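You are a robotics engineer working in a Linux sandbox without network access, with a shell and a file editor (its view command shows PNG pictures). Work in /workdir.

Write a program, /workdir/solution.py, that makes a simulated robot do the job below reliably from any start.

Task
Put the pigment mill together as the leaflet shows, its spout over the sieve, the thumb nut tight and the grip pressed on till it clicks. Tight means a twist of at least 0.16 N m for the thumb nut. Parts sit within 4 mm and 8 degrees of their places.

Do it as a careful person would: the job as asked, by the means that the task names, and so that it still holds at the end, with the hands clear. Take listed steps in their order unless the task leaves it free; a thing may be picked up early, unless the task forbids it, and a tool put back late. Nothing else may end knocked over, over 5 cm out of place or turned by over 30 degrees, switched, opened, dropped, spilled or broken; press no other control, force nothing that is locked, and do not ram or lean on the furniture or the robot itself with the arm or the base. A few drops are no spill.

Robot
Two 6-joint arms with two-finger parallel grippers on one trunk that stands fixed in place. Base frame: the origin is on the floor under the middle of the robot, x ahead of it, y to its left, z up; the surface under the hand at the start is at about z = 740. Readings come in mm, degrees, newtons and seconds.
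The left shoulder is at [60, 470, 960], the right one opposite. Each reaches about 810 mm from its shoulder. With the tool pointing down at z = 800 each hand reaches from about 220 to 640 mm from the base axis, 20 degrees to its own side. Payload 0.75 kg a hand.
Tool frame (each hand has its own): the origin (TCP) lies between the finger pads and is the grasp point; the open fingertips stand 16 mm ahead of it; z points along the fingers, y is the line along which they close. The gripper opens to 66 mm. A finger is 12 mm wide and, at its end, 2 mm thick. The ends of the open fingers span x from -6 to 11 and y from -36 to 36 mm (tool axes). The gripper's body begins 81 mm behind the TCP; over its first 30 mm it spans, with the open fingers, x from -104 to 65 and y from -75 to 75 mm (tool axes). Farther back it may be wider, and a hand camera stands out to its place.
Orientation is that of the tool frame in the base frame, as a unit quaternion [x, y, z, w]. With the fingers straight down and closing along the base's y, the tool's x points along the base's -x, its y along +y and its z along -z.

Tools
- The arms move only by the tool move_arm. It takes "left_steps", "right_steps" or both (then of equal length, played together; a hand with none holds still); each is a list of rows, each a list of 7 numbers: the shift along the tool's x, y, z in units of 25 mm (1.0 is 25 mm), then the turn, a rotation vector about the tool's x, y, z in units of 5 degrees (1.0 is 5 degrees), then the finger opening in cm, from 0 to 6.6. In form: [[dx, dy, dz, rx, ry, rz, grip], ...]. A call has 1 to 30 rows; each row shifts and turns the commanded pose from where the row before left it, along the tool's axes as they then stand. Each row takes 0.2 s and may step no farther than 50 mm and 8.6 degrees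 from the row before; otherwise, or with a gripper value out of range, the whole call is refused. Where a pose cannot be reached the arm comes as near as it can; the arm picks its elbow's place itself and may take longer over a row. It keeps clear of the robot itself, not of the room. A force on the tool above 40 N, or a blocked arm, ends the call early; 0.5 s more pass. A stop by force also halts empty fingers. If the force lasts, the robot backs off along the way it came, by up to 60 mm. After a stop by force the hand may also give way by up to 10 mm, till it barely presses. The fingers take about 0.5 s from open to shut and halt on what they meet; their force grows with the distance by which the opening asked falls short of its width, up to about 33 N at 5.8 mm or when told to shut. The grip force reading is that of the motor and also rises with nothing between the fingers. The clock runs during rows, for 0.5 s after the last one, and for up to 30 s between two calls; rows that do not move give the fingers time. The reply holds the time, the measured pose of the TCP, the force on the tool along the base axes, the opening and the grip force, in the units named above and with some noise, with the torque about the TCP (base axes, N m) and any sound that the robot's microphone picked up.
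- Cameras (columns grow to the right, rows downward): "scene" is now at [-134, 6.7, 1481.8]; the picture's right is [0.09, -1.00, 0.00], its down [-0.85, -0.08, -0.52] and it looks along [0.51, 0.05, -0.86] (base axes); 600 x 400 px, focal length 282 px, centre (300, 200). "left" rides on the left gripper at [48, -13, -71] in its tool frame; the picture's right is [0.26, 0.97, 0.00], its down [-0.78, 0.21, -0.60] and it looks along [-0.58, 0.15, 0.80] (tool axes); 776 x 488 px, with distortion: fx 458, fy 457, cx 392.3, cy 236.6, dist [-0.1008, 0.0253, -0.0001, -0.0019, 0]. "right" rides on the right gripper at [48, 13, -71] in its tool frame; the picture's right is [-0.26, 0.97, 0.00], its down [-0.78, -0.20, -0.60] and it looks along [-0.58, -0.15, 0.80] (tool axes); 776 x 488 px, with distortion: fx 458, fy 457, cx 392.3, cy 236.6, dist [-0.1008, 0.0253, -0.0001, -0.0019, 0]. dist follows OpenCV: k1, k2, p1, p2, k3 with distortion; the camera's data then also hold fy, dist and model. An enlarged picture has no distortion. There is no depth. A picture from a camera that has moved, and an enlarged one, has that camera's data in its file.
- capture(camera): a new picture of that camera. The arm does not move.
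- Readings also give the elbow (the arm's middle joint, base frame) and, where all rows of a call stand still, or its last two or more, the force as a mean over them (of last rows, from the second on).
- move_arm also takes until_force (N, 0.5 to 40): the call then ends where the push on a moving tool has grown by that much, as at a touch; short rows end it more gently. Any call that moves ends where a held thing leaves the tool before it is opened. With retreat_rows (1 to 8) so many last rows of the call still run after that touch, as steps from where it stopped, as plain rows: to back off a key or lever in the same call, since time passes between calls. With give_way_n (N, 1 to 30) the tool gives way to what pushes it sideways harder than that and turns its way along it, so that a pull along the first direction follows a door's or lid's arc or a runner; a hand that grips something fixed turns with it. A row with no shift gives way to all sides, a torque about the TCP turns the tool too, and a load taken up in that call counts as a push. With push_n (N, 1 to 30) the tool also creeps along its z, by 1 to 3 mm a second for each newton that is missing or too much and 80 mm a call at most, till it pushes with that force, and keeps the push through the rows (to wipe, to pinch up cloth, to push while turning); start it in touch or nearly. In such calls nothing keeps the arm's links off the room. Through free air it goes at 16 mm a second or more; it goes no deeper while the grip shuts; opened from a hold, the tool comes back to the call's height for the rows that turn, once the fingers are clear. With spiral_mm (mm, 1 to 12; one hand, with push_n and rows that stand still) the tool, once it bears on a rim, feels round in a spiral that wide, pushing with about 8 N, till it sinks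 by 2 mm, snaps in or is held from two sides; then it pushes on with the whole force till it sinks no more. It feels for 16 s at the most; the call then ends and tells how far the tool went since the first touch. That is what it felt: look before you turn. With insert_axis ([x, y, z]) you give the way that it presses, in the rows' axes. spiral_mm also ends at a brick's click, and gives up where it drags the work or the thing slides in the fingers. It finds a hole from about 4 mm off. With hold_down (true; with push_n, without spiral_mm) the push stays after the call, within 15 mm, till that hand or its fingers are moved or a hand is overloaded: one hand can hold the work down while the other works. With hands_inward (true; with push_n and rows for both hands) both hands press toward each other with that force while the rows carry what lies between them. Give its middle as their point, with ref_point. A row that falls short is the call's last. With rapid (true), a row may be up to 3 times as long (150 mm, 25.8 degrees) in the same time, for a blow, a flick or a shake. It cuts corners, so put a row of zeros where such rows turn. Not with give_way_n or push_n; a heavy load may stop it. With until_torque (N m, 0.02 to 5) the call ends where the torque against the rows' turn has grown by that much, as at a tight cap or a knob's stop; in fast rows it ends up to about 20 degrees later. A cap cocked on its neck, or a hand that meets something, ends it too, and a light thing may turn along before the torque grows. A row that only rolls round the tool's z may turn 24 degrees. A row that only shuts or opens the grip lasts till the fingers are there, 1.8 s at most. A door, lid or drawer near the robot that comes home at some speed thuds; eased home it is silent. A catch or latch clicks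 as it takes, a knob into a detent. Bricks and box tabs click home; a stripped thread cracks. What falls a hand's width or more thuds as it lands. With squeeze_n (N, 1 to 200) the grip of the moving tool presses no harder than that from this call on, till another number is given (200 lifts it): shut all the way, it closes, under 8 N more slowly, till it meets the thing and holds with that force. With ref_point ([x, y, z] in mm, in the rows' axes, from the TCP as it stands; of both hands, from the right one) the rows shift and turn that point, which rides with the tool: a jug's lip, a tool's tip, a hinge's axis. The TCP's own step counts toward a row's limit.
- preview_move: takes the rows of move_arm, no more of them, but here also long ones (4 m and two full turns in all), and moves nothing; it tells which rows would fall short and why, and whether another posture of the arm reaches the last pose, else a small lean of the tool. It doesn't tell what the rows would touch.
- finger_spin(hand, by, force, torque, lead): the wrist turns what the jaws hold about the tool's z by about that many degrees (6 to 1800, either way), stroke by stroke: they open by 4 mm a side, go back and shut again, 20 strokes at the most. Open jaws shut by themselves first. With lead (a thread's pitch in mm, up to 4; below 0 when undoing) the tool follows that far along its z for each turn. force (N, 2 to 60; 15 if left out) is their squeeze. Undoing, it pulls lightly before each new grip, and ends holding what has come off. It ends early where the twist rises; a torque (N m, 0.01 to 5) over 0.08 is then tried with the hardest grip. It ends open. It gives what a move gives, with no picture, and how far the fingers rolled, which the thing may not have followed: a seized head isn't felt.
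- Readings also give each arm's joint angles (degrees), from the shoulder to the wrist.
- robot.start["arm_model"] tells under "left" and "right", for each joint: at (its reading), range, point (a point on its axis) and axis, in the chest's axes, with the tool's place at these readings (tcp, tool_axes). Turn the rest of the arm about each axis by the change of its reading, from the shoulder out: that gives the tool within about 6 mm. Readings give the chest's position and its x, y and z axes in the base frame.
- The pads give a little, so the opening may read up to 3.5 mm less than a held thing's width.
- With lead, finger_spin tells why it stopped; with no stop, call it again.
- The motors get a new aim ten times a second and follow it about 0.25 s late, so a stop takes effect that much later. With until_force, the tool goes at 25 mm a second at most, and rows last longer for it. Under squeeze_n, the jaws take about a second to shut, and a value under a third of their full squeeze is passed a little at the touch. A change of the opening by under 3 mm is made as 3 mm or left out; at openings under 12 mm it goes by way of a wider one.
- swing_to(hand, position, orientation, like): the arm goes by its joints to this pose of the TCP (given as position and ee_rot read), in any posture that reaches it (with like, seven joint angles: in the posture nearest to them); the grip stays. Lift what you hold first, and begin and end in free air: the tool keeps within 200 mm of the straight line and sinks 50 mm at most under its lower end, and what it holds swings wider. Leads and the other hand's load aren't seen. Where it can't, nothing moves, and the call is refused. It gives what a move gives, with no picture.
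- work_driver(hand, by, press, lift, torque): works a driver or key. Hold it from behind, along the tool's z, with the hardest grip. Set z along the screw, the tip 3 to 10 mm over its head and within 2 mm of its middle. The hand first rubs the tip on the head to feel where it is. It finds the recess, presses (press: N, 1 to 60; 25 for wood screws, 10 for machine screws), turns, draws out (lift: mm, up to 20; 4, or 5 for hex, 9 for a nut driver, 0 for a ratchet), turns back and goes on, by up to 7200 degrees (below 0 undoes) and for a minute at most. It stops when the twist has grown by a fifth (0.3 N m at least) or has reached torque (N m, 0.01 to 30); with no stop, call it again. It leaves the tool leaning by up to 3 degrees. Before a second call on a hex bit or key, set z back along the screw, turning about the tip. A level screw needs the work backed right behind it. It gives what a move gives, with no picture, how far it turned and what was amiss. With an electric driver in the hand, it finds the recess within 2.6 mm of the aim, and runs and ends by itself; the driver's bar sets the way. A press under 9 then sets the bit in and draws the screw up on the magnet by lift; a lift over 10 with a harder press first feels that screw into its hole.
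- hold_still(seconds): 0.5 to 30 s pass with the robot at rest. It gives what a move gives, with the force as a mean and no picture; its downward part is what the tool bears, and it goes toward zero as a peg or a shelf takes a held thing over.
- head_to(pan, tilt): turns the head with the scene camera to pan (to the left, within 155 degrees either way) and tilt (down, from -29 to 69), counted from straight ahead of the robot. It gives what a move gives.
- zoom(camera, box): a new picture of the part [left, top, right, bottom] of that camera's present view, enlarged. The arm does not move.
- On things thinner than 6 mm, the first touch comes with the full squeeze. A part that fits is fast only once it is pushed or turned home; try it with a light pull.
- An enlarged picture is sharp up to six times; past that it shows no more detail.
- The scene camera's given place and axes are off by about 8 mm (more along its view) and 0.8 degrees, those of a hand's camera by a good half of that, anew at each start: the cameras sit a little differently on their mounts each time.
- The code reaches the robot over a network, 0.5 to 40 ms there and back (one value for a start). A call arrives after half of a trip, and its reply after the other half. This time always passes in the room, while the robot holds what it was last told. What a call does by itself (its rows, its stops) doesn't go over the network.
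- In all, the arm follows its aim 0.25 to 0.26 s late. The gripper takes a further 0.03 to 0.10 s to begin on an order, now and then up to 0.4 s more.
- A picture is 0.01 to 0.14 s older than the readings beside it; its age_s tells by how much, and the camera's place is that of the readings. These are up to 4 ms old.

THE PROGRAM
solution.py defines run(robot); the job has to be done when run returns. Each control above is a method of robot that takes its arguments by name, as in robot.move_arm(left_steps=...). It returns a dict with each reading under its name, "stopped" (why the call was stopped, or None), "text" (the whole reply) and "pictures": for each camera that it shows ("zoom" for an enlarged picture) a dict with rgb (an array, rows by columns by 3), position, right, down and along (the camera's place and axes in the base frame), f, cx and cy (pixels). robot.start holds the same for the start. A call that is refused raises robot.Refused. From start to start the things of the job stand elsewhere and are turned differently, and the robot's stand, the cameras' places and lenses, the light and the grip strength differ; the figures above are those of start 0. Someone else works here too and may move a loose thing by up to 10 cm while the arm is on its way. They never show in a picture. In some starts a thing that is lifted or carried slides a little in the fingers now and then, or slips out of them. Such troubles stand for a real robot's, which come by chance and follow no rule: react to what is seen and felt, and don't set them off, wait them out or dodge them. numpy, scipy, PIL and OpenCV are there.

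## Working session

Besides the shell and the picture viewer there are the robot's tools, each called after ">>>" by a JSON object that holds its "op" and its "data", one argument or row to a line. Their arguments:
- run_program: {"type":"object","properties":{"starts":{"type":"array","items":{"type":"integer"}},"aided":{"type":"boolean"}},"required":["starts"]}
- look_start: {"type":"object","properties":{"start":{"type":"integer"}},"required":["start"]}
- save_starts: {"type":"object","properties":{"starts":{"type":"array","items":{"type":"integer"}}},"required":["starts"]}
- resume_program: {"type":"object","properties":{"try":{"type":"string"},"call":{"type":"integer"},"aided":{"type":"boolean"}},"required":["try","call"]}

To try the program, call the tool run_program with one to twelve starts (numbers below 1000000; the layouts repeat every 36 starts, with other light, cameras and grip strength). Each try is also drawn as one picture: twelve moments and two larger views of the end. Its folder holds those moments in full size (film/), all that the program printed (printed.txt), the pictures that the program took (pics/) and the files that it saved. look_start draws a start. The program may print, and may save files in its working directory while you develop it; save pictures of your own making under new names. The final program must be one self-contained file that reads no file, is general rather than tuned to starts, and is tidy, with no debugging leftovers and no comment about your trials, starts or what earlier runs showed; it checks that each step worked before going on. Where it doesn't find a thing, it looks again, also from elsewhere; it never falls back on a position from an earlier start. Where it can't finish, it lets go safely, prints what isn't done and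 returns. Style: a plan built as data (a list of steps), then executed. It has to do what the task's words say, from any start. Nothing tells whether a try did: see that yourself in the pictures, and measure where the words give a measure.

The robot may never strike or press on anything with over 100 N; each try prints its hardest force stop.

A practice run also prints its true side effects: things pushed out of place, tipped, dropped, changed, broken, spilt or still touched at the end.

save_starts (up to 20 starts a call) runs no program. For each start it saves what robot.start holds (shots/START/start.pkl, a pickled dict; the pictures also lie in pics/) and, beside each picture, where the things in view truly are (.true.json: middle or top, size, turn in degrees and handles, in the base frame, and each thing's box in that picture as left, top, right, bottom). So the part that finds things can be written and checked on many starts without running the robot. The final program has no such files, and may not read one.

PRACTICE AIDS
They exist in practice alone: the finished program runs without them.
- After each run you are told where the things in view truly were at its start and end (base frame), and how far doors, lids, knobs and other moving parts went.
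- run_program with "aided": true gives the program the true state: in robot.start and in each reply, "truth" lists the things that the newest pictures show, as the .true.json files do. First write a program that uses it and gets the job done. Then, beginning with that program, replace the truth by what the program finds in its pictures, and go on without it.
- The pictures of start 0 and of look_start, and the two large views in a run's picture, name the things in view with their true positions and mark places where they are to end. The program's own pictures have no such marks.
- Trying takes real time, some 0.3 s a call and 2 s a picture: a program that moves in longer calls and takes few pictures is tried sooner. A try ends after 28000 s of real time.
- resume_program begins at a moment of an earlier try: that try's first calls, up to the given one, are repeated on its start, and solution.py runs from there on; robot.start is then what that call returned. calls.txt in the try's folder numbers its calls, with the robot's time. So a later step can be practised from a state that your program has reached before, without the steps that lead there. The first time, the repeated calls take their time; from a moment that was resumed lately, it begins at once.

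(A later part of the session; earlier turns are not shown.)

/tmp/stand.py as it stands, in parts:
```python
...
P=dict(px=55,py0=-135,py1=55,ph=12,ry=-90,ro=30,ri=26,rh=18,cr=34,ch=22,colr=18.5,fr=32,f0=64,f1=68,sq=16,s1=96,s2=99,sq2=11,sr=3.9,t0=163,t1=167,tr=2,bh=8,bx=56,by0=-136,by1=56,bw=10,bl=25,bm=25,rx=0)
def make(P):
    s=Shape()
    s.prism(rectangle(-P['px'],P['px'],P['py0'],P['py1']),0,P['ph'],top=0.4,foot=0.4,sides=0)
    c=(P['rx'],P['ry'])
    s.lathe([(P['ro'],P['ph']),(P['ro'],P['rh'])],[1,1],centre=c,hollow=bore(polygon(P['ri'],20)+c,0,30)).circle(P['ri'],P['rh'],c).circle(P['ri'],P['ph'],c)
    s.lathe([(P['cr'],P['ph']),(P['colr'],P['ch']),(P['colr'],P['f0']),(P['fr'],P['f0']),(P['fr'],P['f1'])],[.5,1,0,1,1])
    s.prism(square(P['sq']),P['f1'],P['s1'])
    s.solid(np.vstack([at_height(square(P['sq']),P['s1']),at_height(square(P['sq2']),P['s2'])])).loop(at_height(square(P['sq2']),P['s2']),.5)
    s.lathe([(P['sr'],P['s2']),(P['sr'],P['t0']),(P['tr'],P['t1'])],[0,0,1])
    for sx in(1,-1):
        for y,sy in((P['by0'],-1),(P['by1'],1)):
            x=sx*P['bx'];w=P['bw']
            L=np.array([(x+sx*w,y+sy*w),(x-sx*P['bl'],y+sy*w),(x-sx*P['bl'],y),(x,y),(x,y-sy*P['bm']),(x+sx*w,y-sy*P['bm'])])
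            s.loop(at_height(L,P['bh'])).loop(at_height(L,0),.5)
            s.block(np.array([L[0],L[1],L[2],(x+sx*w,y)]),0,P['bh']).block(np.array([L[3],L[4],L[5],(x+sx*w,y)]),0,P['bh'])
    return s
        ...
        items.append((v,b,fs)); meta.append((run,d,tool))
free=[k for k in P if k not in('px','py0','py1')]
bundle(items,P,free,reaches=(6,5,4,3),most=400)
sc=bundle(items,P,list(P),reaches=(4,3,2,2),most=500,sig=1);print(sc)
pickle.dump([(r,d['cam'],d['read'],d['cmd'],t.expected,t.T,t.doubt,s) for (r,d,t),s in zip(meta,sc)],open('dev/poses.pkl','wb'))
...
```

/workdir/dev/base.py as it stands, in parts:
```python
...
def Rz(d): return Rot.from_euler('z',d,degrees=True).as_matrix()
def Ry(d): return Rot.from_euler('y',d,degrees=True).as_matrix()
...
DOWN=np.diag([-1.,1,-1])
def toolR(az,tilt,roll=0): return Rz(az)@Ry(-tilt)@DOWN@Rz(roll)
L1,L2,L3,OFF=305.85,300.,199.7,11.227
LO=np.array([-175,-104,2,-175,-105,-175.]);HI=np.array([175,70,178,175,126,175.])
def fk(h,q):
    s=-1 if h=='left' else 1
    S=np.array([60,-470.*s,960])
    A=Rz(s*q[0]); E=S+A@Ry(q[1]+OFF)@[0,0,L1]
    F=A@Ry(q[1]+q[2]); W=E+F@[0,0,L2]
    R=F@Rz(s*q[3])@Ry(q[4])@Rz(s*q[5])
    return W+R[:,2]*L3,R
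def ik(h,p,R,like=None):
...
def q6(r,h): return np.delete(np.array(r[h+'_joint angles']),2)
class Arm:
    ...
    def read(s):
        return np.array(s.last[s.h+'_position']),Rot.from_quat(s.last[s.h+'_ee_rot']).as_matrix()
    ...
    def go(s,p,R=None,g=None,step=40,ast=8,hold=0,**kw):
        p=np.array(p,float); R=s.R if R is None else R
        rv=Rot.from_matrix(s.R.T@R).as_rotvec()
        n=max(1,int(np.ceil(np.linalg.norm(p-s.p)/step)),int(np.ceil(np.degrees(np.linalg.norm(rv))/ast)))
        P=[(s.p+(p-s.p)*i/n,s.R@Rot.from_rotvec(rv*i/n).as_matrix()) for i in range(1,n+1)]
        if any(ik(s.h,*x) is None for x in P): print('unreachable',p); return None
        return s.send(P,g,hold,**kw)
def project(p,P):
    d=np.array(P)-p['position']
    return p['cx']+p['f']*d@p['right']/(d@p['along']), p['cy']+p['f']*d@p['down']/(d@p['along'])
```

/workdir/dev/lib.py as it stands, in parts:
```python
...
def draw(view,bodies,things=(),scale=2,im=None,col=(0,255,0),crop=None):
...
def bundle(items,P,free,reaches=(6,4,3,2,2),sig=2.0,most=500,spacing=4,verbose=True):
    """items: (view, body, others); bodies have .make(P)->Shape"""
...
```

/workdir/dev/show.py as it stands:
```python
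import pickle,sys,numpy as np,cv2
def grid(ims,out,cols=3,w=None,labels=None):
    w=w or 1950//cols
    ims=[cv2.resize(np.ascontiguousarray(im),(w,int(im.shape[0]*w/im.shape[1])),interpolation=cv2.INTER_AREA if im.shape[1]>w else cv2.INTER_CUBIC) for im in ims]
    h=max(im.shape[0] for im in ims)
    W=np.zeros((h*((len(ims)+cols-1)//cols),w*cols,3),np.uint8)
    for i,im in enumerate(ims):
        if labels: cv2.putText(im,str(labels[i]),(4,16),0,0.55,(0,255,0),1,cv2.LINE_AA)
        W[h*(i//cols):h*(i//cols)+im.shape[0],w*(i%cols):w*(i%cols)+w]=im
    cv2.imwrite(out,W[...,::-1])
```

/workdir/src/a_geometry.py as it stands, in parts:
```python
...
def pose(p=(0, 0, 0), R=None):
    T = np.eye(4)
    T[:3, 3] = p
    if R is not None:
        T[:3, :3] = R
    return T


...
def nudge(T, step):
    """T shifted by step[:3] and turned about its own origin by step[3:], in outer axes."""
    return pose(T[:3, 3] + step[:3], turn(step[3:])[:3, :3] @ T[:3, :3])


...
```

View /workdir/m.png

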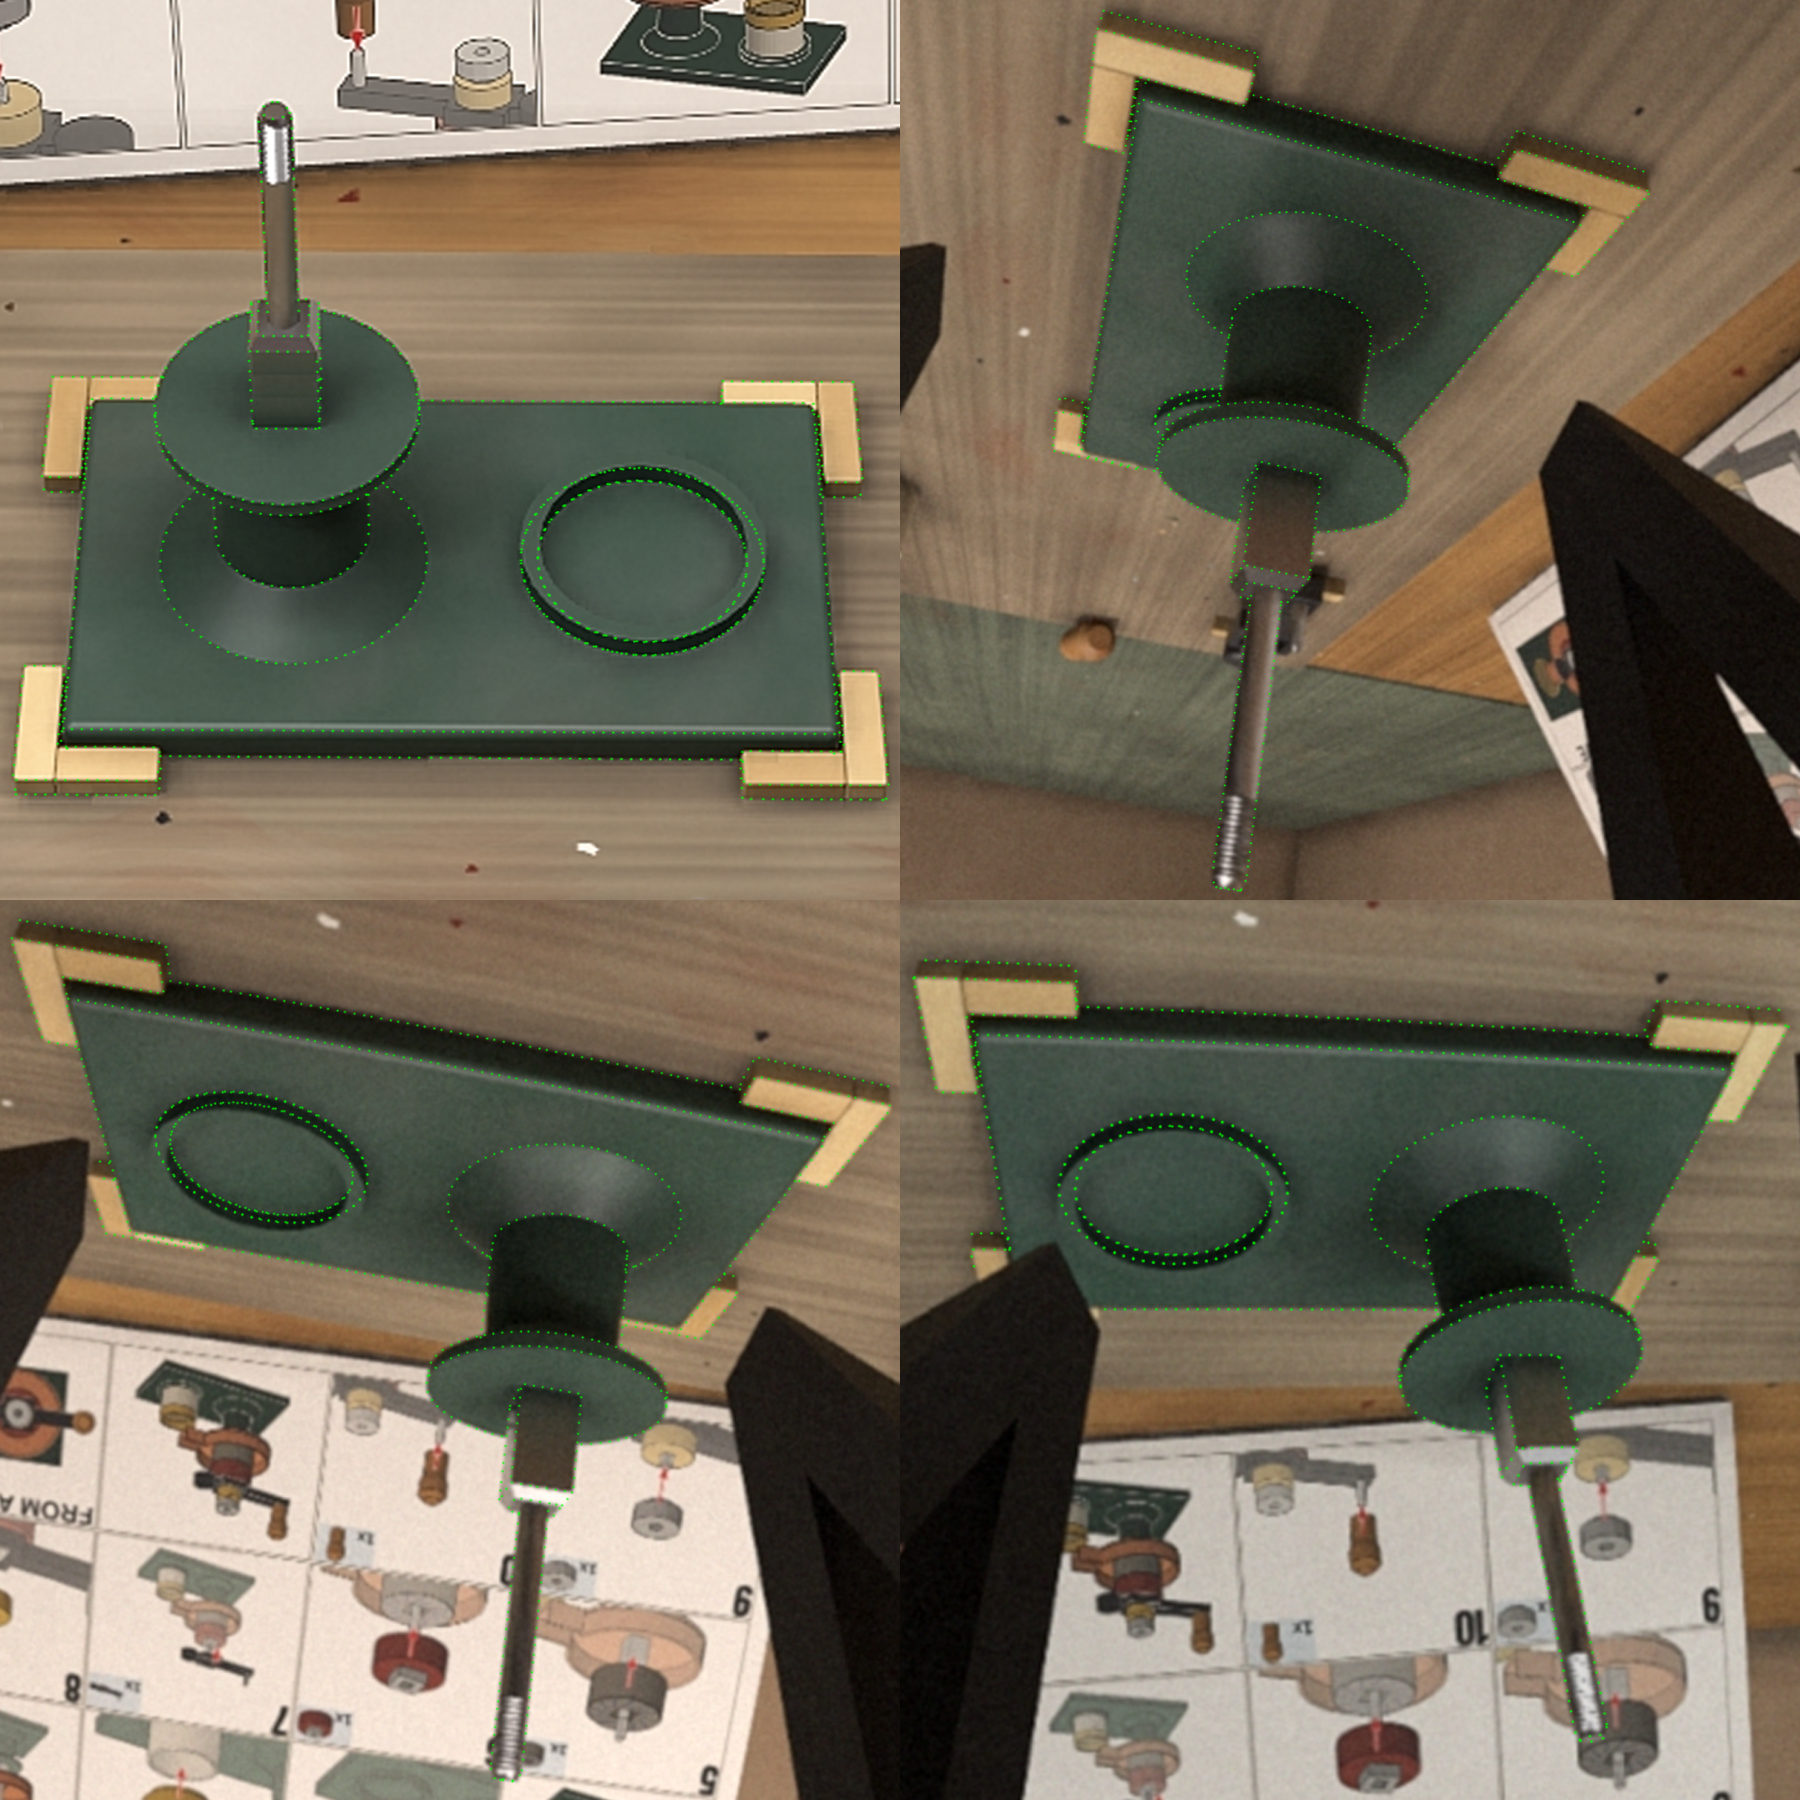

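```bash
cd /workdir; python3 - <<'E'
s=open('/tmp/stand.py').read()
import re
s=re.sub(r"P=dict\(.*\)\n","P=dict(px=54.6,py0=-135,py1=54.6,pe=11,ph=12,ry=-88,ro=31,ri=26.5,rh=17,cr=34,ch=23,colr=19.2,fr=32,f0=66,f1=70,sq=16,s1=97,s2=100,sq2=12,sr=3.7,t0=164.5,t1=167,tr=2.5,bh=6,bx=56,by0=-136,by1=56,bw=10,bl=25,bm=25,rx=0)\n",s,1)
s=s.replace("0,P['ph'],top=0.4","0,P['pe'],top=0.4").replace("free=[k for k in P if k not in('px','py0','py1')]","free=[k for k in P if k not in('t1',)]").replace("bundle(items,P,free,reaches=(6,5,4,3),most=400)\n","").replace("bundle(items,P,list(P),reaches=(4,3,2,2)","bundle(items,P,free,reaches=(3,3,2,2)")
open('/tmp/stand.py','w').write(s)
E
python3 /tmp/stand.py | head -1
cat > /tmp/arm.py <<'E'
exec(open('/workdir/dev/lib.py').read())
import base
from scipy.optimize import least_squares
L=pickle.load(open('dev/poses.pkl','rb'))
for run in('13','15'):
  print(run,[gap(x[4],x[5]) for x in L if x[0]==run and x[1]=='scene'])
  for h in('left','right'):
    X=[x for x in L if x[0]==run and x[1]==h]
    print(run,h,'doubt',np.mean([x[6] for x in X],0))
    for x in X[:16 if run=='13' else 0]:
        q=base.q6(x[2],h); qr=base.ik(h,x[4][:3,3],x[4][:3,:3],q); qt=base.ik(h,x[5][:3,3],x[5][:3,:3],q)
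        print(q.round(0),gap(x[4],x[5]).round(1),(qt-qr).round(2) if qt is not None else None,(qr-x[3][2]).round(1))
E
python3 /tmp/arm.py
```

```text
score 0.735 0.65 px=54.45(0.04) py0=-134.77(0.09) py1=54.60(0.06) pe=10.33(0.05) ph=11.68(0.06) ry=-88.46(0.05) ro=31.11(0.02) ri=26.06(0.02) rh=17.16(0.05) cr=34.07(0.04) ch=22.95(0.08) colr=19.27(0.04) fr=31.98(0.03) f0=65.68(0.06) f1=69.60(0.04) sq=16.03(0.04) s1=96.83(0.07) s2=100.00(0.09) sq2=12.03(0.14) sr=3.66(0.02) t0=164.49(0.40) tr=2.76(0.07) bh=6.00(0.05) bx=56.25(0.04) by0=-136.67(0.08) by1=56.30(0.05) bw=10.13(0.03) bl=25.12(0.06) bm=25.07(0.05) rx=0.06(0.03)
13 [array([-29.17,   0.77,  25.46,  -0.44,   0.27,   0.14])]
13 left doubt [0.33 0.29 0.34 0.07 0.09 0.08]
[58. 44. 43. -3. 91. 49.] [-2.3 -4.  -1.8  1.1 -2.5  2.4] [ 1.43  0.49 -0.42 -2.84 -0.18  3.74] [-0.5 -0.2  0.3 -0.   0.2 -0.6]
[60. 32. 67. -7. 75. 42.] [-1.9 -4.6 -0.8  0.7 -2.4  1.9] [ 1.48  0.47 -0.39 -2.9  -0.18  3.91] [-0.4  1.5 -1.  -0.1  0.6  0.3]
[ 26.  23.  96.  35.  52. -84.] [-3.3 -0.7 -4.7  2.   0.1  1. ] [ 1.08 -0.06  0.36 -2.57 -0.9   3.29] [ 0.1 -0.5  0.8  0.2 -0.5  0.2]
[ 40.  16. 113.  31.  25. -49.] [-4.5 -3.5 -2.9  0.8 -0.2  0.3] [ 1.26  0.18  0.14 -2.85 -0.79  3.64] [-0.7  1.1 -0.6  0.8  0.4 -1.4]
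[ 50.  48.  32.  -0. 106.  -3.] [-1.4 -2.3 -1.8  1.5 -2.6  2.7] [ 1.19 -0.53  1.38 -2.56 -1.29  3.52] [-0.3 -0.5  1.1 -0.1 -0.6 -0.6]
[ 45.  30.  63.  -0.  88. -30.] [ 0.  -1.6 -0.1  1.7 -2.1  2.3] [ 1.17  0.11 -0.12 -2.62 -0.17  3.57] [ 0.   1.3 -0.6 -0.6  0.3  0.4]
[ 42.  12.  95.   7.  62. -30.] [-0.7 -1.5 -0.7  1.6 -1.3  1.5] [ 1.38  0.08 -0.11 -3.02 -0.18  3.81] [ 0.2  0.9 -0.8 -0.3  0.6 -0. ]
[ 71.  30.  83. -31.  58.  78.] [-3.4 -7.1  0.4 -0.7 -2.2  0.7] [ 1.39  0.77 -0.6  -2.84  0.11  3.68] [-0.2 -0.3  0.9 -0.3 -0.5  0. ]
[ 48.  35.  47.  -2. 103. -21.] [-0.9 -2.1 -0.3  1.6 -2.5  2.7] [ 1.25 -0.04  0.22 -2.62 -0.42  3.62] [ 0.2  0.  -0.4 -0.3  0.2  0.6]
[ 51.  51.  22.   0. 114.   3.] [-2.1 -2.8 -1.7  1.7 -2.6  2.9] [ 1.29 -0.37  1.07 -2.66 -0.93  3.49] [-0.2 -0.6  1.  -0.4 -0.4 -0.7]
[ 67.  17.  95. -18.  54.  52.] [-3.  -6.   0.  -0.2 -2.   1.1] [ 1.6   0.62 -0.42 -3.07  0.03  4.18] [-0.2  0.9 -0.3 -0.1  0.5 -0.3]
[ 34.  25.  82.  15.  64. -61.] [-1.1 -0.5 -2.9  1.8 -1.   1.7] [ 1.1  -0.13  0.45 -2.72 -0.88  3.53] [-0.1 -0.6  0.7 -0.2 -0.1  0.4]
[ 28.  18.  95.  24.  58. -71.] [-1.8  0.  -3.3  2.  -0.4  1.2] [ 1.07 -0.11  0.31 -2.72 -0.72  3.38] [-0.   1.1 -1.  -0.2  0.5  0.2]
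[54. 29. 62. -0. 88. 13.] [-1.2 -2.5 -1.2  1.3 -2.3  2.2] [ 1.33  0.11  0.1  -2.65 -0.44  3.54] [-0.2 -0.6  0.9 -0.1 -0.5 -0.6]
[53. 14. 96. -2. 56.  6.] [-1.6 -3.3 -0.3  0.9 -1.6  1.5] [ 1.47  0.24 -0.18 -3.02 -0.14  4.11] [ 0.   0.8 -0.6 -0.1  0.8  0.2]
[ 27.  14. 112.  44.  40. -85.] [-4.1 -1.4 -4.4  1.5  0.3  0.4] [ 1.09  0.05  0.27 -2.33 -0.83  2.96] [-0.1 -1.   0.4 -0.1 -0.2 -0. ]
13 right doubt [0.34 0.4  0.38 0.11 0.1  0.09]
[ 48.  38.  45.  -2. 100. -27.] [-1.1 -1.7  2.3  0.1 -0.2 -0.1] [ 0.   -0.83  1.02 -0.1  -0.43  0.06] [-0.2 -0.6  0.5  0.1  0.1  0.3]
[ 30.  21. 107.  51.  38. -89.] [-2.2 -2.9 -1.5 -0.3 -0.4  0.4] [-0.07 -0.38  0.86  0.04 -0.41 -0.91] [ 0.2  0.  -1.4 -1.   0.7  1. ]
[ 39.  20. 110.  42.  25. -64.] [-3.1 -1.9 -0.7  0.  -0.2  0.4] [ 0.01 -0.43  0.96  1.1  -0.37 -1.58] [-0.2  1.4 -1.4  0.3  0.8 -0.4]
[ 68.  20.  92. -21.  53.  55.] [-3.8 -0.   1.2  0.6 -0.3  0.5] [ 0.44 -0.74  1.08 -0.38 -0.93  0.44] [-0.4 -0.3  0.2 -0.  -0.2 -0.7]<stdin>:3: DeprecationWarning: 'count' is passed as positional argument
Traceback (most recent call last):
  File "/tmp/arm.py", line 12, in <module>
    print(q.round(0),gap(x[4],x[5]).round(1),(qt-qr).round(2) if qt is not None else None,(qr-x[3][2]).round(1))
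                                              ~~^~~
TypeError: unsupported operand type(s) for -: 'float' and 'NoneType'
```

```bash
cd /workdir; cat > /tmp/arm.py <<'E'
exec(open('/workdir/dev/lib.py').read())
import base
from scipy.optimize import least_squares
L=pickle.load(open('dev/poses.pkl','rb'))
def torques(h,q):
    s=-1 if h=='left' else 1
    S=np.array([60,-470.*s,960]);A=base.Rz(s*q[0]); E=S+A@base.Ry(q[1]+11.227)@[0,0,305.85]
    F=A@base.Ry(q[1]+q[2]); W=E+F@[0,0,300]; F2=F@base.Rz(s*q[3]); R=F2@base.Ry(q[4])@base.Rz(s*q[5])
    ms=[((S+E)/2+(E-S)*0.2,0.8),(E+(W-E)*.5,0.85),(W+R[:,2]*90,0.9)]
    t=lambda o,a,k: sum(np.cross(p-o,[0,0,-9.81e-3*m])@a for p,m in ms[k:])
    return np.array([0,t(S,A[:,1],0),t(E,A[:,1],1),t(W,s*F[:,2],2),t(W,F2[:,1],2),0])
for run in('13','15'):
  print(run,[gap(x[4],x[5]) for x in L if x[0]==run and x[1]=='scene'])
  for h in('left','right'):
    X=[x for x in L if x[0]==run and x[1]==h]
    Q=[base.q6(x[2],h) for x in X]
    Q=[q if (qq:=base.ik(h,x[4][:3,3],x[4][:3,:3],q)) is None else qq for q,x in zip(Q,X)]
    SG=[np.clip((base.ik(h,x[3][0],x[3][1],q)-q+[0,.3,0,0,0,0])/[.2,.5,.5,.3,.3,.4],-1,1) for q,x in zip(Q,X)]
    for mode in('off','off+tool','off+tool+grav','off+tool+grav+lash'):
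        def res(p):
            r=[]
            for x,q,sg in zip(X,Q,SG):
                dq=p[:6]+('grav' in mode)*p[12:18]*torques(h,q)+('lash' in mode)*p[18:24]*sg
                T=pose(*base.fk(h,q+dq))@nudge(np.eye(4),('tool' in mode)*p[6:12])
                T0=pose(*base.fk(h,q)); g0=gap(T0,x[4])
                r.append((gap(T,x[5])-g0)/[.4,.4,.4,.1,.1,.1])
            return np.r_[np.ravel(r),p/np.r_[[3]*6,[1]*3,[.2]*3,[1]*12]]
        o=least_squares(res,np.zeros(24)); r=o.fun[:-24].reshape(-1,6)*[.4,.4,.4,.1,.1,.1]
        print(h,mode,'rms',r.std(0),'\n    ',o.x)
E
python3 /tmp/arm.py
```

```text
13 [array([-29.17,   0.77,  25.46,  -0.44,   0.27,   0.14])]
left off rms [0.67 0.95 0.82 0.18 0.14 0.11] 
     [ 1.23  0.16  0.04 -2.68 -0.49  3.53  0.    0.    0.    0.    0.    0.    0.    0.    0.    0.    0.    0.    0.    0.    0.    0.    0.    0.  ]
left off+tool rms [0.25 0.23 0.58 0.12 0.12 0.08] 
     [ 1.09  0.5  -0.44 -2.52 -0.28  3.34  1.61 -1.17 -0.85 -0.26 -0.03 -0.01  0.    0.    0.    0.    0.    0.    0.    0.    0.    0.    0.    0.  ]
left off+tool+grav rms [0.24 0.26 0.55 0.11 0.12 0.08] 
     [ 1.09  0.38 -0.63 -2.53 -0.29  3.35  1.65 -1.19 -0.74 -0.25 -0.03 -0.01  0.    0.01  0.05  0.07  0.29  0.    0.    0.    0.    0.    0.    0.  ]
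left off+tool+grav+lash rms [0.24 0.24 0.51 0.11 0.12 0.05] 
     [ 1.11  0.34 -0.59 -2.55 -0.29  3.36  1.81 -1.2  -0.7  -0.24 -0.02 -0.01 -0.    0.02  0.03  0.    0.26 -0.   -0.03 -0.03 -0.06  0.02 -0.06 -0.08]
right off rms [1.08 1.31 0.68 0.1  0.13 0.19] 
     [ 0.23 -0.65  0.93 -0.34 -0.68  0.16  0.    0.    0.    0.    0.    0.    0.    0.    0.    0.    0.    0.    0.    0.    0.    0.    0.    0.  ]
right off+tool rms [0.36 0.27 0.5  0.07 0.13 0.09] 
     [ 0.23 -0.29  0.35 -0.43 -0.47  0.2   2.52  0.48 -0.77 -0.2  -0.05  0.    0.    0.    0.    0.    0.    0.    0.    0.    0.    0.    0.    0.  ]
right off+tool+grav rms [0.28 0.28 0.47 0.07 0.1  0.09] 
     [ 0.23 -0.51  0.89 -0.43 -0.43  0.2   2.38  0.43 -0.52 -0.19 -0.11  0.   -0.    0.02 -0.15  0.56  0.29  0.    0.    0.    0.    0.    0.    0.  ]
right off+tool+grav+lash rms [0.31 0.22 0.45 0.07 0.09 0.07] 
     [ 0.22 -0.56  1.06 -0.41 -0.4   0.19  2.27  0.23 -0.24 -0.14 -0.12  0.   -0.    0.03 -0.19  0.68  0.33  0.    0.03 -0.02  0.   -0.06 -0.05 -0.04]
15 [array([ -8.53,  -4.32, -11.09,  -0.97,   0.78,  -0.55])]
left off rms [2.   4.05 6.35 1.05 0.71 0.45] 
     [-0.14  1.44 -2.26 -1.7   3.79  1.68  0.    0.    0.    0.    0.    0.    0.    0.    0.    0.    0.    0.    0.    0.    0.    0.    0.    0.  ]
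left off+tool rms [2.13 3.79 6.31 1.02 0.69 0.42] 
     [-0.23  1.63 -2.33 -1.78  3.49  1.6   0.76 -1.45 -1.86  0.25  0.44 -0.01  0.    0.    0.    0.    0.    0.    0.    0.    0.    0.    0.    0.  ]
left off+tool+grav rms [2.02 3.49 4.75 0.74 0.55 0.26] 
     [-0.13 -2.16  9.87 -1.8   3.43  1.62  2.64 -0.16  0.49  0.28  0.95 -0.01 -0.    0.43 -3.21 -2.64 -1.79  0.    0.    0.    0.    0.    0.    0.  ]
left off+tool+grav+lash rms [1.84 3.36 4.66 0.71 0.48 0.16] 
     [-0.08 -2.31 11.81 -1.72  3.15  1.64  3.02  0.16  0.7   0.3   0.95 -0.01  0.    0.44 -3.68 -2.46 -2.53 -0.   -0.09 -0.34 -0.52 -0.23 -0.62 -0.27]
right off rms [1.66 0.98 1.77 0.33 0.34 0.34] 
     [-1.88 -0.15  0.42  3.47  1.7   0.86  0.    0.    0.    0.    0.    0.    0.    0.    0.    0.    0.    0.    0.    0.    0.    0.    0.    0.  ]
right off+tool rms [0.9  0.96 1.76 0.25 0.26 0.27] 
     [-1.65  0.14  0.1   3.24  1.73  1.14  1.29 -1.91 -1.53 -0.37 -0.    0.01  0.    0.    0.    0.    0.    0.    0.    0.    0.    0.    0.    0.  ]
right off+tool+grav rms [0.91 0.89 1.69 0.24 0.24 0.27] 
     [-1.63 -0.36  2.02  3.32  1.8   1.12  1.88 -2.4  -0.94 -0.31  0.12  0.   -0.    0.06 -0.53 -0.72 -0.37  0.    0.    0.    0.    0.    0.    0.  ]
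right off+tool+grav+lash rms [0.81 0.86 1.58 0.25 0.2  0.21] 
     [-1.63 -0.22  1.58  3.43  1.88  1.04  1.97 -2.44 -0.78 -0.29  0.1   0.    0.    0.04 -0.43 -0.22 -0.3  -0.   -0.04  0.06 -0.03 -0.13  0.14 -0.25]
```

```bash
cd /workdir; cat >> /tmp/arm.py <<'E'
    if run=='15':
        for x,q,rr in zip(X,Q,r):
            qt=base.ik(h,x[5][:3,3],x[5][:3,:3],q)
            print(q.round(0),rr.round(1),None if qt is None else (qt-q).round(2),round(x[7],2),(q-base.q6(x[2],h)).round(1))
E
sed -i "s/for mode in(.*/for mode in('off+tool',):/" /tmp/arm.py; python3 /tmp/arm.py | tail -37
```

```text
15 [array([ -8.53,  -4.32, -11.09,  -0.97,   0.78,  -0.55])]
left off+tool rms [2.13 3.79 6.31 1.02 0.69 0.42] 
     [-0.23  1.63 -2.33 -1.78  3.49  1.6   0.76 -1.45 -1.86  0.25  0.44 -0.01  0.    0.    0.    0.    0.    0.    0.    0.    0.    0.    0.    0.  ]
[58. 44. 42. -3. 91. 50.] [-1.2  0.9  2.3  0.2 -0.2 -0.3] [-0.08  1.54 -2.96 -1.58  4.29  1.41] 0.74 [-0.1  0.2 -0.3 -0.   0.1 -0.1]
[60. 32. 67. -7. 75. 43.] [-0.7  0.3  1.4  0.  -0.1 -0. ] [-0.12  1.54 -2.81 -1.4   4.18  1.54] 0.74 [-0.1 -0.1  0.2 -0.1 -0.2 -0.1]
[ 26.  23.  96.  35.  53. -85.] [-0.9 -0.6  0.4 -0.   0.   0.8] [-0.07  1.05 -1.88 -2.3   3.47  2.83] 0.7 [ 0.   0.1 -0.2  0.2  0.  -0.1]
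[ 40.  16. 113.  31.  25. -49.] [-1.2  3.7 -1.  -0.1  0.   0.1] [-0.51  0.92 -1.39 -1.52  3.8   1.23] 0.7 [-0.   0.1 -0.1  0.1 -0.  -0.1]
[ 50.  48.  32.  -0. 106.  -3.] [-1.3  1.9 -5.3  0.6  0.5 -0.4] [-0.18  2.01 -2.28 -1.57  4.26  1.29] 0.68 [-0.   0.3 -0.3  0.   0.3  0. ]
[ 45.  30.  64.   0.  87. -30.] [ 1.1 -0.9  2.6 -0.5 -0.2 -0.1] [-0.24  1.66 -3.24 -1.55  4.4   1.45] 0.65 [-0.1 -0.   0.1  0.  -0.2 -0.1]
[ 42.  11.  95.   7.  61. -30.] [ 0.4  1.2  0.5 -0.1 -0.1 -0.1] [-0.33  1.37 -2.43 -1.7   4.25  1.37] 0.71 [-0.1 -0.1  0.2  0.2 -0.3 -0.1]
[ 71.  30.  82. -30.  58.  78.] [-1.   5.2  0.4  0.1  0.2 -0.8] [-0.36  0.4  -0.74 -1.11  2.65  0.59] 0.74 [-0.1  0.  -0.1 -0.1 -0.   0. ]
[ 48.  35.  47.  -2. 103. -21.] [ 0.1 -2.2  1.2 -0.5 -0.6  0.1] [ 0.05  1.8  -3.26 -1.73  4.03  1.97] 0.7 [-0.1  0.  -0.1  0.1  0.  -0.1]
[ 51.  54.  16.   0. 117.   4.] [ -5.6   7.2 -17.8   3.1   2.5  -0.3] [-0.18  0.66  3.2  -1.57  3.11  1.48] 0.71 [0. 0. 0. 0. 0. 0.]
[ 67.  17.  94. -19.  55.  52.] [  5.8 -10.9  16.6  -2.3  -0.8  -0.4] [-0.42  1.37 -5.32 -0.73  4.08  0.36] 0.72 [-0.1 -0.1  0.1 -0.2 -0.2  0.1]
[ 34.  25.  82.  15.  64. -61.] [-0.9 -0.7  0.3 -0.4 -0.2  0.4] [-0.13  1.09 -1.83 -1.78  3.49  2.1 ] 0.68 [ 0.   0.1 -0.1  0.1  0.  -0.1]
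[ 28.  18.  95.  24.  58. -71.] [-0.7 -0.8 -0.2 -0.3 -0.1  0.5] [-0.12  1.22 -1.99 -1.93  3.61  2.21] 0.67 [-0.1  0.  -0.1  0.1 -0.  -0.1]
[54. 29. 61. -0. 89. 13.] [-0.3  1.3  1.1 -0.3 -0.3 -0.4] [-0.22  1.16 -2.1  -1.51  3.64  1.23] 0.69 [-0.1  0.  -0.  -0.  -0.1  0. ]
[53. 14. 96. -2. 55.  6.] [-0.9  2.7  0.2 -0.   0.2  0. ] [-0.35  1.13 -2.05 -1.22  4.18  1.26] 0.71 [-0.1 -0.1  0.  -0.1 -0.1 -0.1]
[ 27.  15. 111.  44.  40. -85.] [-1.3  1.5 -0.1 -0.  -0.2  0.6] [-0.23  0.84 -1.51 -2.37  3.33  2.41] 0.66 [-0.   0.  -0.1  0.1  0.  -0.2]
right off+tool rms [0.9  0.96 1.76 0.25 0.26 0.27] 
     [-1.65  0.14  0.1   3.24  1.73  1.14  1.29 -1.91 -1.53 -0.37 -0.    0.01  0.    0.    0.    0.    0.    0.    0.    0.    0.    0.    0.    0.  ]
[ 47.  39.  44.  -2. 101. -27.] [-1.4 -1.8  2.3 -0.  -0.3 -0.4] [-1.99 -0.6   0.7   3.38  1.84  1.27] 0.75 [-0.  -0.   0.  -0.1 -0.1 -0. ]
[ 30.  21. 107.  51.  37. -90.] [ 0.7 -0.5  0.8 -0.3  0.4  0.2] [-2.29  0.4  -0.74  2.14  3.2   1.89] 0.75 [ 0.   0.1 -0.1  0.2 -0.2  0. ]
[ 40.  20. 110.  42.  24. -63.] [ 0.3 -0.3 -0.2  0.3  0.4  0.3] [-2.55  0.24  0.    4.8   3.03 -0.93] 0.75 [ 0.1  0.  -0.1 -0.2 -0.   0.3]
[ 68.  21.  91. -21.  54.  55.] [ 0.5 -0.6 -1.2  0.2 -0.1  0.3] [-1.87 -0.71  1.53  3.39  0.49  0.79] 0.79 [-0.1  0.  -0.1 -0.1  0.2  0. ]
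[ 47.  53.  23.  -4. 109. -45.] [-1.7 -1.7 -4.3 -0.7  0.5  0.2] [-1.92  1.12 -1.18  3.33  3.11  0.68] 0.75 [-0.  -0.1  0.1 -0.1 -0.1 -0.1]
[ 40.  29.  72.   7.  73. -45.] [ 2.2  2.1  4.5 -0.1 -0.3  0.2] [-1.91  0.7  -1.94  3.18  3.33  0.92] 0.76 [-0.  -0.1  0.1 -0.  -0.1  0. ]
[ 74.  33.  72. -26.  68.  76.] [ 0.4 -0.3 -0.5 -0.2  0.   0.2] [-1.63 -0.62  1.32  3.26  1.02  1.06] 0.8 [-0.   0.1 -0.1 -0.2  0.1  0.1]
[ 30.  16. 115.  54.  34. -90.] [ 0.4 -0.5 -0.1  0.2  0.2 -0.4] [-2.34  0.26 -0.02  3.42  2.46  0.89] 0.76 [ 0.   0.1 -0.2 -0.   0.   0.2]
[ 64.  25.  96. -32.  38.  60.] [ 0.4 -0.3 -1.   0.2  0.   0.2] [-1.94 -0.51  1.3   3.45  0.57  0.82] 0.77 [-0.1  0.1 -0.2 -0.1  0.2 -0. ]
[59. 40. 53. -6. 82. 41.] [-0.2  0.7 -0.6 -0.2 -0.2  0. ] [-1.65 -0.54  1.18  3.25  1.18  1.11] 0.8 [-0.1  0.1 -0.2 -0.1  0.1  0. ]
[ 50.  46.  36.  -1. 102. -16.] [-0.4  1.1  0.9 -0.  -0.3 -0.1] [-1.83  0.13 -0.36  3.38  2.11  1.1 ] 0.76 [-0.   0.   0.1 -0.1 -0.  -0. ]
[ 67.  32.  77. -22.  59.  63.] [ 0.3  0.1 -0.3 -0.2  0.3  0.3] [-1.81 -0.44  0.89  3.71  1.36  0.48] 0.81 [-0.1  0.  -0.1 -0.2 -0.   0. ]
[ 42.  18. 100.  16.  41. -37.] [ 0.1 -0.3 -0.   0.  -0.1 -0.3] [-2.14 -0.06  0.28  3.73  1.93  0.59] 0.76 [-0.   0.1 -0.1  0.   0.   0.1]
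[ 33.  17.  98.  21.  53. -59.] [ 0.3  0.2 -0.4  0.2 -0.1 -0.4] [-2.13  0.2   0.01  3.62  1.93  0.81] 0.76 [ 0.1  0.1 -0.2 -0.   0.1  0.1]
[57. 27. 84. -9. 54. 27.] [-0.5 -0.5 -0.1  0.1 -0.   0.4] [-1.96 -0.63  1.19  3.85  1.11  0.17] 0.79 [-0.1  0.1 -0.1 -0.1  0.   0.1]
[ 45.  46.  41.  -0.  94. -48.] [-1.   0.9  0.9  0.3 -0.3 -0.2] [-1.85  0.18 -0.41  3.52  2.08  1.19] 0.75 [ 0.  -0.1  0.1 -0.1 -0.1 -0.1]
```

```bash
cd /workdir
cat dev/base.py > solution.py; cat >> solution.py <<'E'
def run(robot):
    rng=np.random.default_rng(2)
    T={t['name']:t for t in robot.start['truth']}
    L,Rr=Arm(robot,'left'),Arm(robot,'right')
    L.go([300,430,1060],DOWN); r=Rr.go([300,-430,1060],DOWN)
    D=[]; log=open('log.txt','w')
    def P(*a): print(*a,file=log)
    def snap(cam,tag,box=None,A=None):
        r=robot.capture(camera=cam) if box is None else robot.zoom(camera=cam,box=box)
        p=list(r['pictures'].values())[0]
        rr=A.last if A else r
        D.append(dict(tag=tag,cam=cam,pic=p,read={k:v for k,v in rr.items() if k not in('pictures','truth')},cmd=(A.p,A.R,A.q) if A else None))
        return p
    c0=np.array(T['crank arm']['centre'])+[-65,253,0]
    robot.head_to(pan=np.degrees(np.arctan2(c0[1],c0[0]+130)),tilt=50)
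    p=snap('scene','scene')
    u,v=project(p,[c0[0],c0[1],820]); snap('scene','stand',[u-54,v-36,u+54,v+36])
    for n,t in T.items():
        if n in ('mill leaflet','blue work t-shirt','mill work board','mill stand'): continue
        u,v=project(p,t['centre']); snap('scene',n,[u-48,v-32,u+48,v+32])
    for A in (L,Rr):
        s=1 if A is L else -1
        az0=np.degrees(np.arctan2(c0[1]-470*s,c0[0]-60))
        k=0
        while k<12:
            az=az0+rng.uniform(-45,45); tilt=rng.uniform(-15,45); roll=0
            R=toolR(az,tilt,roll)
            look=R@np.array([-0.58,0.15*s,0.8]); tgt=np.array([c0[0],c0[1]+10,810])
            p=tgt-look*rng.uniform(130,230)
            if p[2]<850 or (p[2]<960 and np.hypot(p[0]-c0[0],p[1]-c0[1]-41)<80): continue
            q=ik(A.h,p,R,A.q)
            if q is None or (q<LO+5).any() or (q>HI-5).any() or q[2]<20: continue
            if A.go(p,R,hold=4) is None: continue
            k+=1
            snap(A.h,'stand',A=A)
        A.go([300,430*s,1060],DOWN)
        A.go([400,330*s,1000],DOWN)
        for g in (6.6,4,1.5):
            A.go(A.p,g=g,hold=5); snap(A.h,'finger',A=A)
        A.go(A.p,g=6.6,hold=3)
        for n in (['copper pan','grey bed stone','red runner stone','brass collar'] if A is L else ['china cup','brass sieve','crank arm','thumb nut','wooden grip']):
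            c=np.array(T[n]['centre']); az0=np.degrees(np.arctan2(c[1]-470*s,c[0]-60))
            for az,tilt in ((0,-25),(-70,-5),(70,-5),(25,32),(-25,32)):
                R=toolR(az0+az,tilt); look=R@np.array([-0.54,0.13*s,0.83])
                p=c-look*(90 if n in('copper pan','crank arm') else 40); p[2]=max(p[2],812)
                q=ik(A.h,p,R,A.q)
                if q is None or (q<LO+5).any() or (q>HI-5).any() or q[2]<20 or np.hypot(p[0]-c0[0],p[1]-c0[1]-41)<150 or p[1]>c0[1]+380: continue
                if A.go(p,R,hold=4) is None: continue
                snap(A.h,n,A=A)
            A.go([min(A.p[0],400),A.p[1],A.p[2]+80],toolR(az0,0))
        A.go([300,430*s,1060],DOWN)
    pickle.dump(dict(D=D,T=T),open('data.pkl','wb'))
    A=L; np.set_printoptions(precision=2,suppress=True,linewidth=200)
    def st(tag): P(tag,A.last['t'],'lag',A.q-q6(A.last,A.h),'dp',A.read()[0]-A.p,'F',A.last['left_force'],A.last['left_ft_torque'],A.last['stopped'])
    A.go([c0[0]-110,c0[1]+60,900],toolR(-45,25),g=0); st('go')
    for t in (.5,.5,2,5,10): A.last=robot.hold_still(seconds=t); st('hold')
    for d in [-2]*4+[2]*8: A.go(A.p+[0,0,d]); st(f'z{d}')
    P(robot.preview_move(left_steps=[[0,0,0,0,0,0,0]])['text'])
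    P(robot.preview_move(left_steps=[[0,0,20,0,0,0,0]])['text'])
    A.go([A.p[0],A.p[1],800]); st('low')
    p0=A.p.copy()
    A.go(A.p+[0,0,-60],step=3,until_force=6); st('touch'); P(A.last['text'])
    A.last=robot.hold_still(seconds=1); st('hold'); P(A.read()[0])
    A.go(A.p+[0,0,40]); st('up40'); P(A.read()[0])
    A.last=robot.hold_still(seconds=1); st('hold')
E
```

```text
(no output)
```

>>> {"op": "run_program", "data": {
  "starts": [15,18],
  "aided": true
}}

```text
start 15: the program ran to its end; ended at 247 s after 186 calls; force stops 0; side effects: none; picture: runs/005_start15/film.png
truly, at the start (base frame, mm): china cup middle [454.0, -272.0, 769.0], turned -76.0 degrees; brass sieve middle [442.0, -177.0, 762.0], turned 40.0 degrees; copper pan middle [565.0, 352.0, 763.0], turned 70.0 degrees; grey bed stone middle [371.0, 292.0, 768.0], turned -170.0 degrees; red runner stone middle [546.0, 186.0, 769.0], turned 177.0 degrees; crank arm middle [539.0, -253.0, 780.0], turned -90.0 degrees; brass collar middle [458.0, 190.0, 759.0], turned -15.0 degrees; thumb nut middle [342.0, 17.0, 760.0], turned -16.0 degrees; wooden grip middle [487.0, -384.0, 765.0], turned 82.0 degrees; mill stand middle [474.0, 0.0, 835.0], turned -90.0 degrees; mill work board middle [444.0, 5.0, 751.0], turned -90.0 degrees; mill leaflet middle [733.0, 8.0, 873.0], turned -84.0 degrees; blue work t-shirt middle [482.0, 552.0, 784.0], its own corners (two of the hem, then the upper outer ends) [[576.0, 560.0, 744.0], [472.0, 533.0, 742.0], [563.0, 681.0, 752.0], [551.0, 493.0, 741.0]], the middle of its top edge [372.0, 584.0, 744.0], 12% lying open
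truly, at the end (base frame, mm): china cup middle [453.0, -270.0, 769.0], turned -75.0 degrees; brass sieve middle [442.0, -177.0, 762.0], turned 40.0 degrees; copper pan middle [565.0, 352.0, 763.0], turned 70.0 degrees; grey bed stone middle [371.0, 292.0, 768.0], turned -170.0 degrees; red runner stone middle [546.0, 186.0, 769.0], turned 177.0 degrees; crank arm middle [539.0, -253.0, 780.0], turned -90.0 degrees; brass collar middle [368.0, 217.0, 759.0], turned -15.0 degrees; thumb nut middle [328.0, 19.0, 760.0], turned -22.0 degrees; wooden grip middle [493.0, -385.0, 765.0], turned 3.0 degrees; mill work board middle [444.0, 5.0, 751.0], turned -90.0 degrees; mill stand middle [474.0, 0.0, 835.0], turned -90.0 degrees; mill leaflet middle [733.0, 8.0, 873.0], turned -84.0 degrees

start 18: the program ran to its end; ended at 221 s after 178 calls; force stops 1, the hardest at 40 N; side effects: none; picture: runs/005_start18/film.png
truly, at the start (base frame, mm): china cup middle [394.0, -352.0, 769.0], turned -166.0 degrees; brass sieve middle [400.0, -91.0, 762.0], turned -92.0 degrees; copper pan middle [647.0, 357.0, 763.0], turned 53.0 degrees; grey bed stone middle [403.0, 403.0, 768.0], turned 168.0 degrees; red runner stone middle [446.0, 313.0, 769.0], turned -115.0 degrees; crank arm middle [589.0, -253.0, 780.0], turned -90.0 degrees; brass collar middle [523.0, 376.0, 759.0], turned 18.0 degrees; thumb nut middle [372.0, -215.0, 760.0], turned -120.0 degrees; wooden grip middle [387.0, -159.0, 765.0], turned 49.0 degrees; mill stand middle [524.0, 0.0, 835.0], turned -90.0 degrees; mill work board middle [494.0, 5.0, 751.0], turned -90.0 degrees
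truly, at the end (base frame, mm): china cup middle [395.0, -343.0, 769.0], turned -166.0 degrees; brass sieve middle [400.0, -91.0, 762.0], turned -92.0 degrees; copper pan middle [647.0, 357.0, 763.0], turned 53.0 degrees; grey bed stone middle [403.0, 403.0, 768.0], turned 168.0 degrees; red runner stone middle [498.0, 284.0, 769.0], turned -116.0 degrees; crank arm middle [589.0, -254.0, 780.0], turned -90.0 degrees; brass collar middle [523.0, 376.0, 759.0], turned 18.0 degrees; thumb nut middle [372.0, -215.0, 760.0], turned -120.0 degrees; wooden grip middle [392.0, -163.0, 765.0], turned -30.0 degrees; mill work board middle [494.0, 5.0, 751.0], turned -90.0 degrees; mill stand middle [524.0, 0.0, 835.0], turned -90.0 degrees
```

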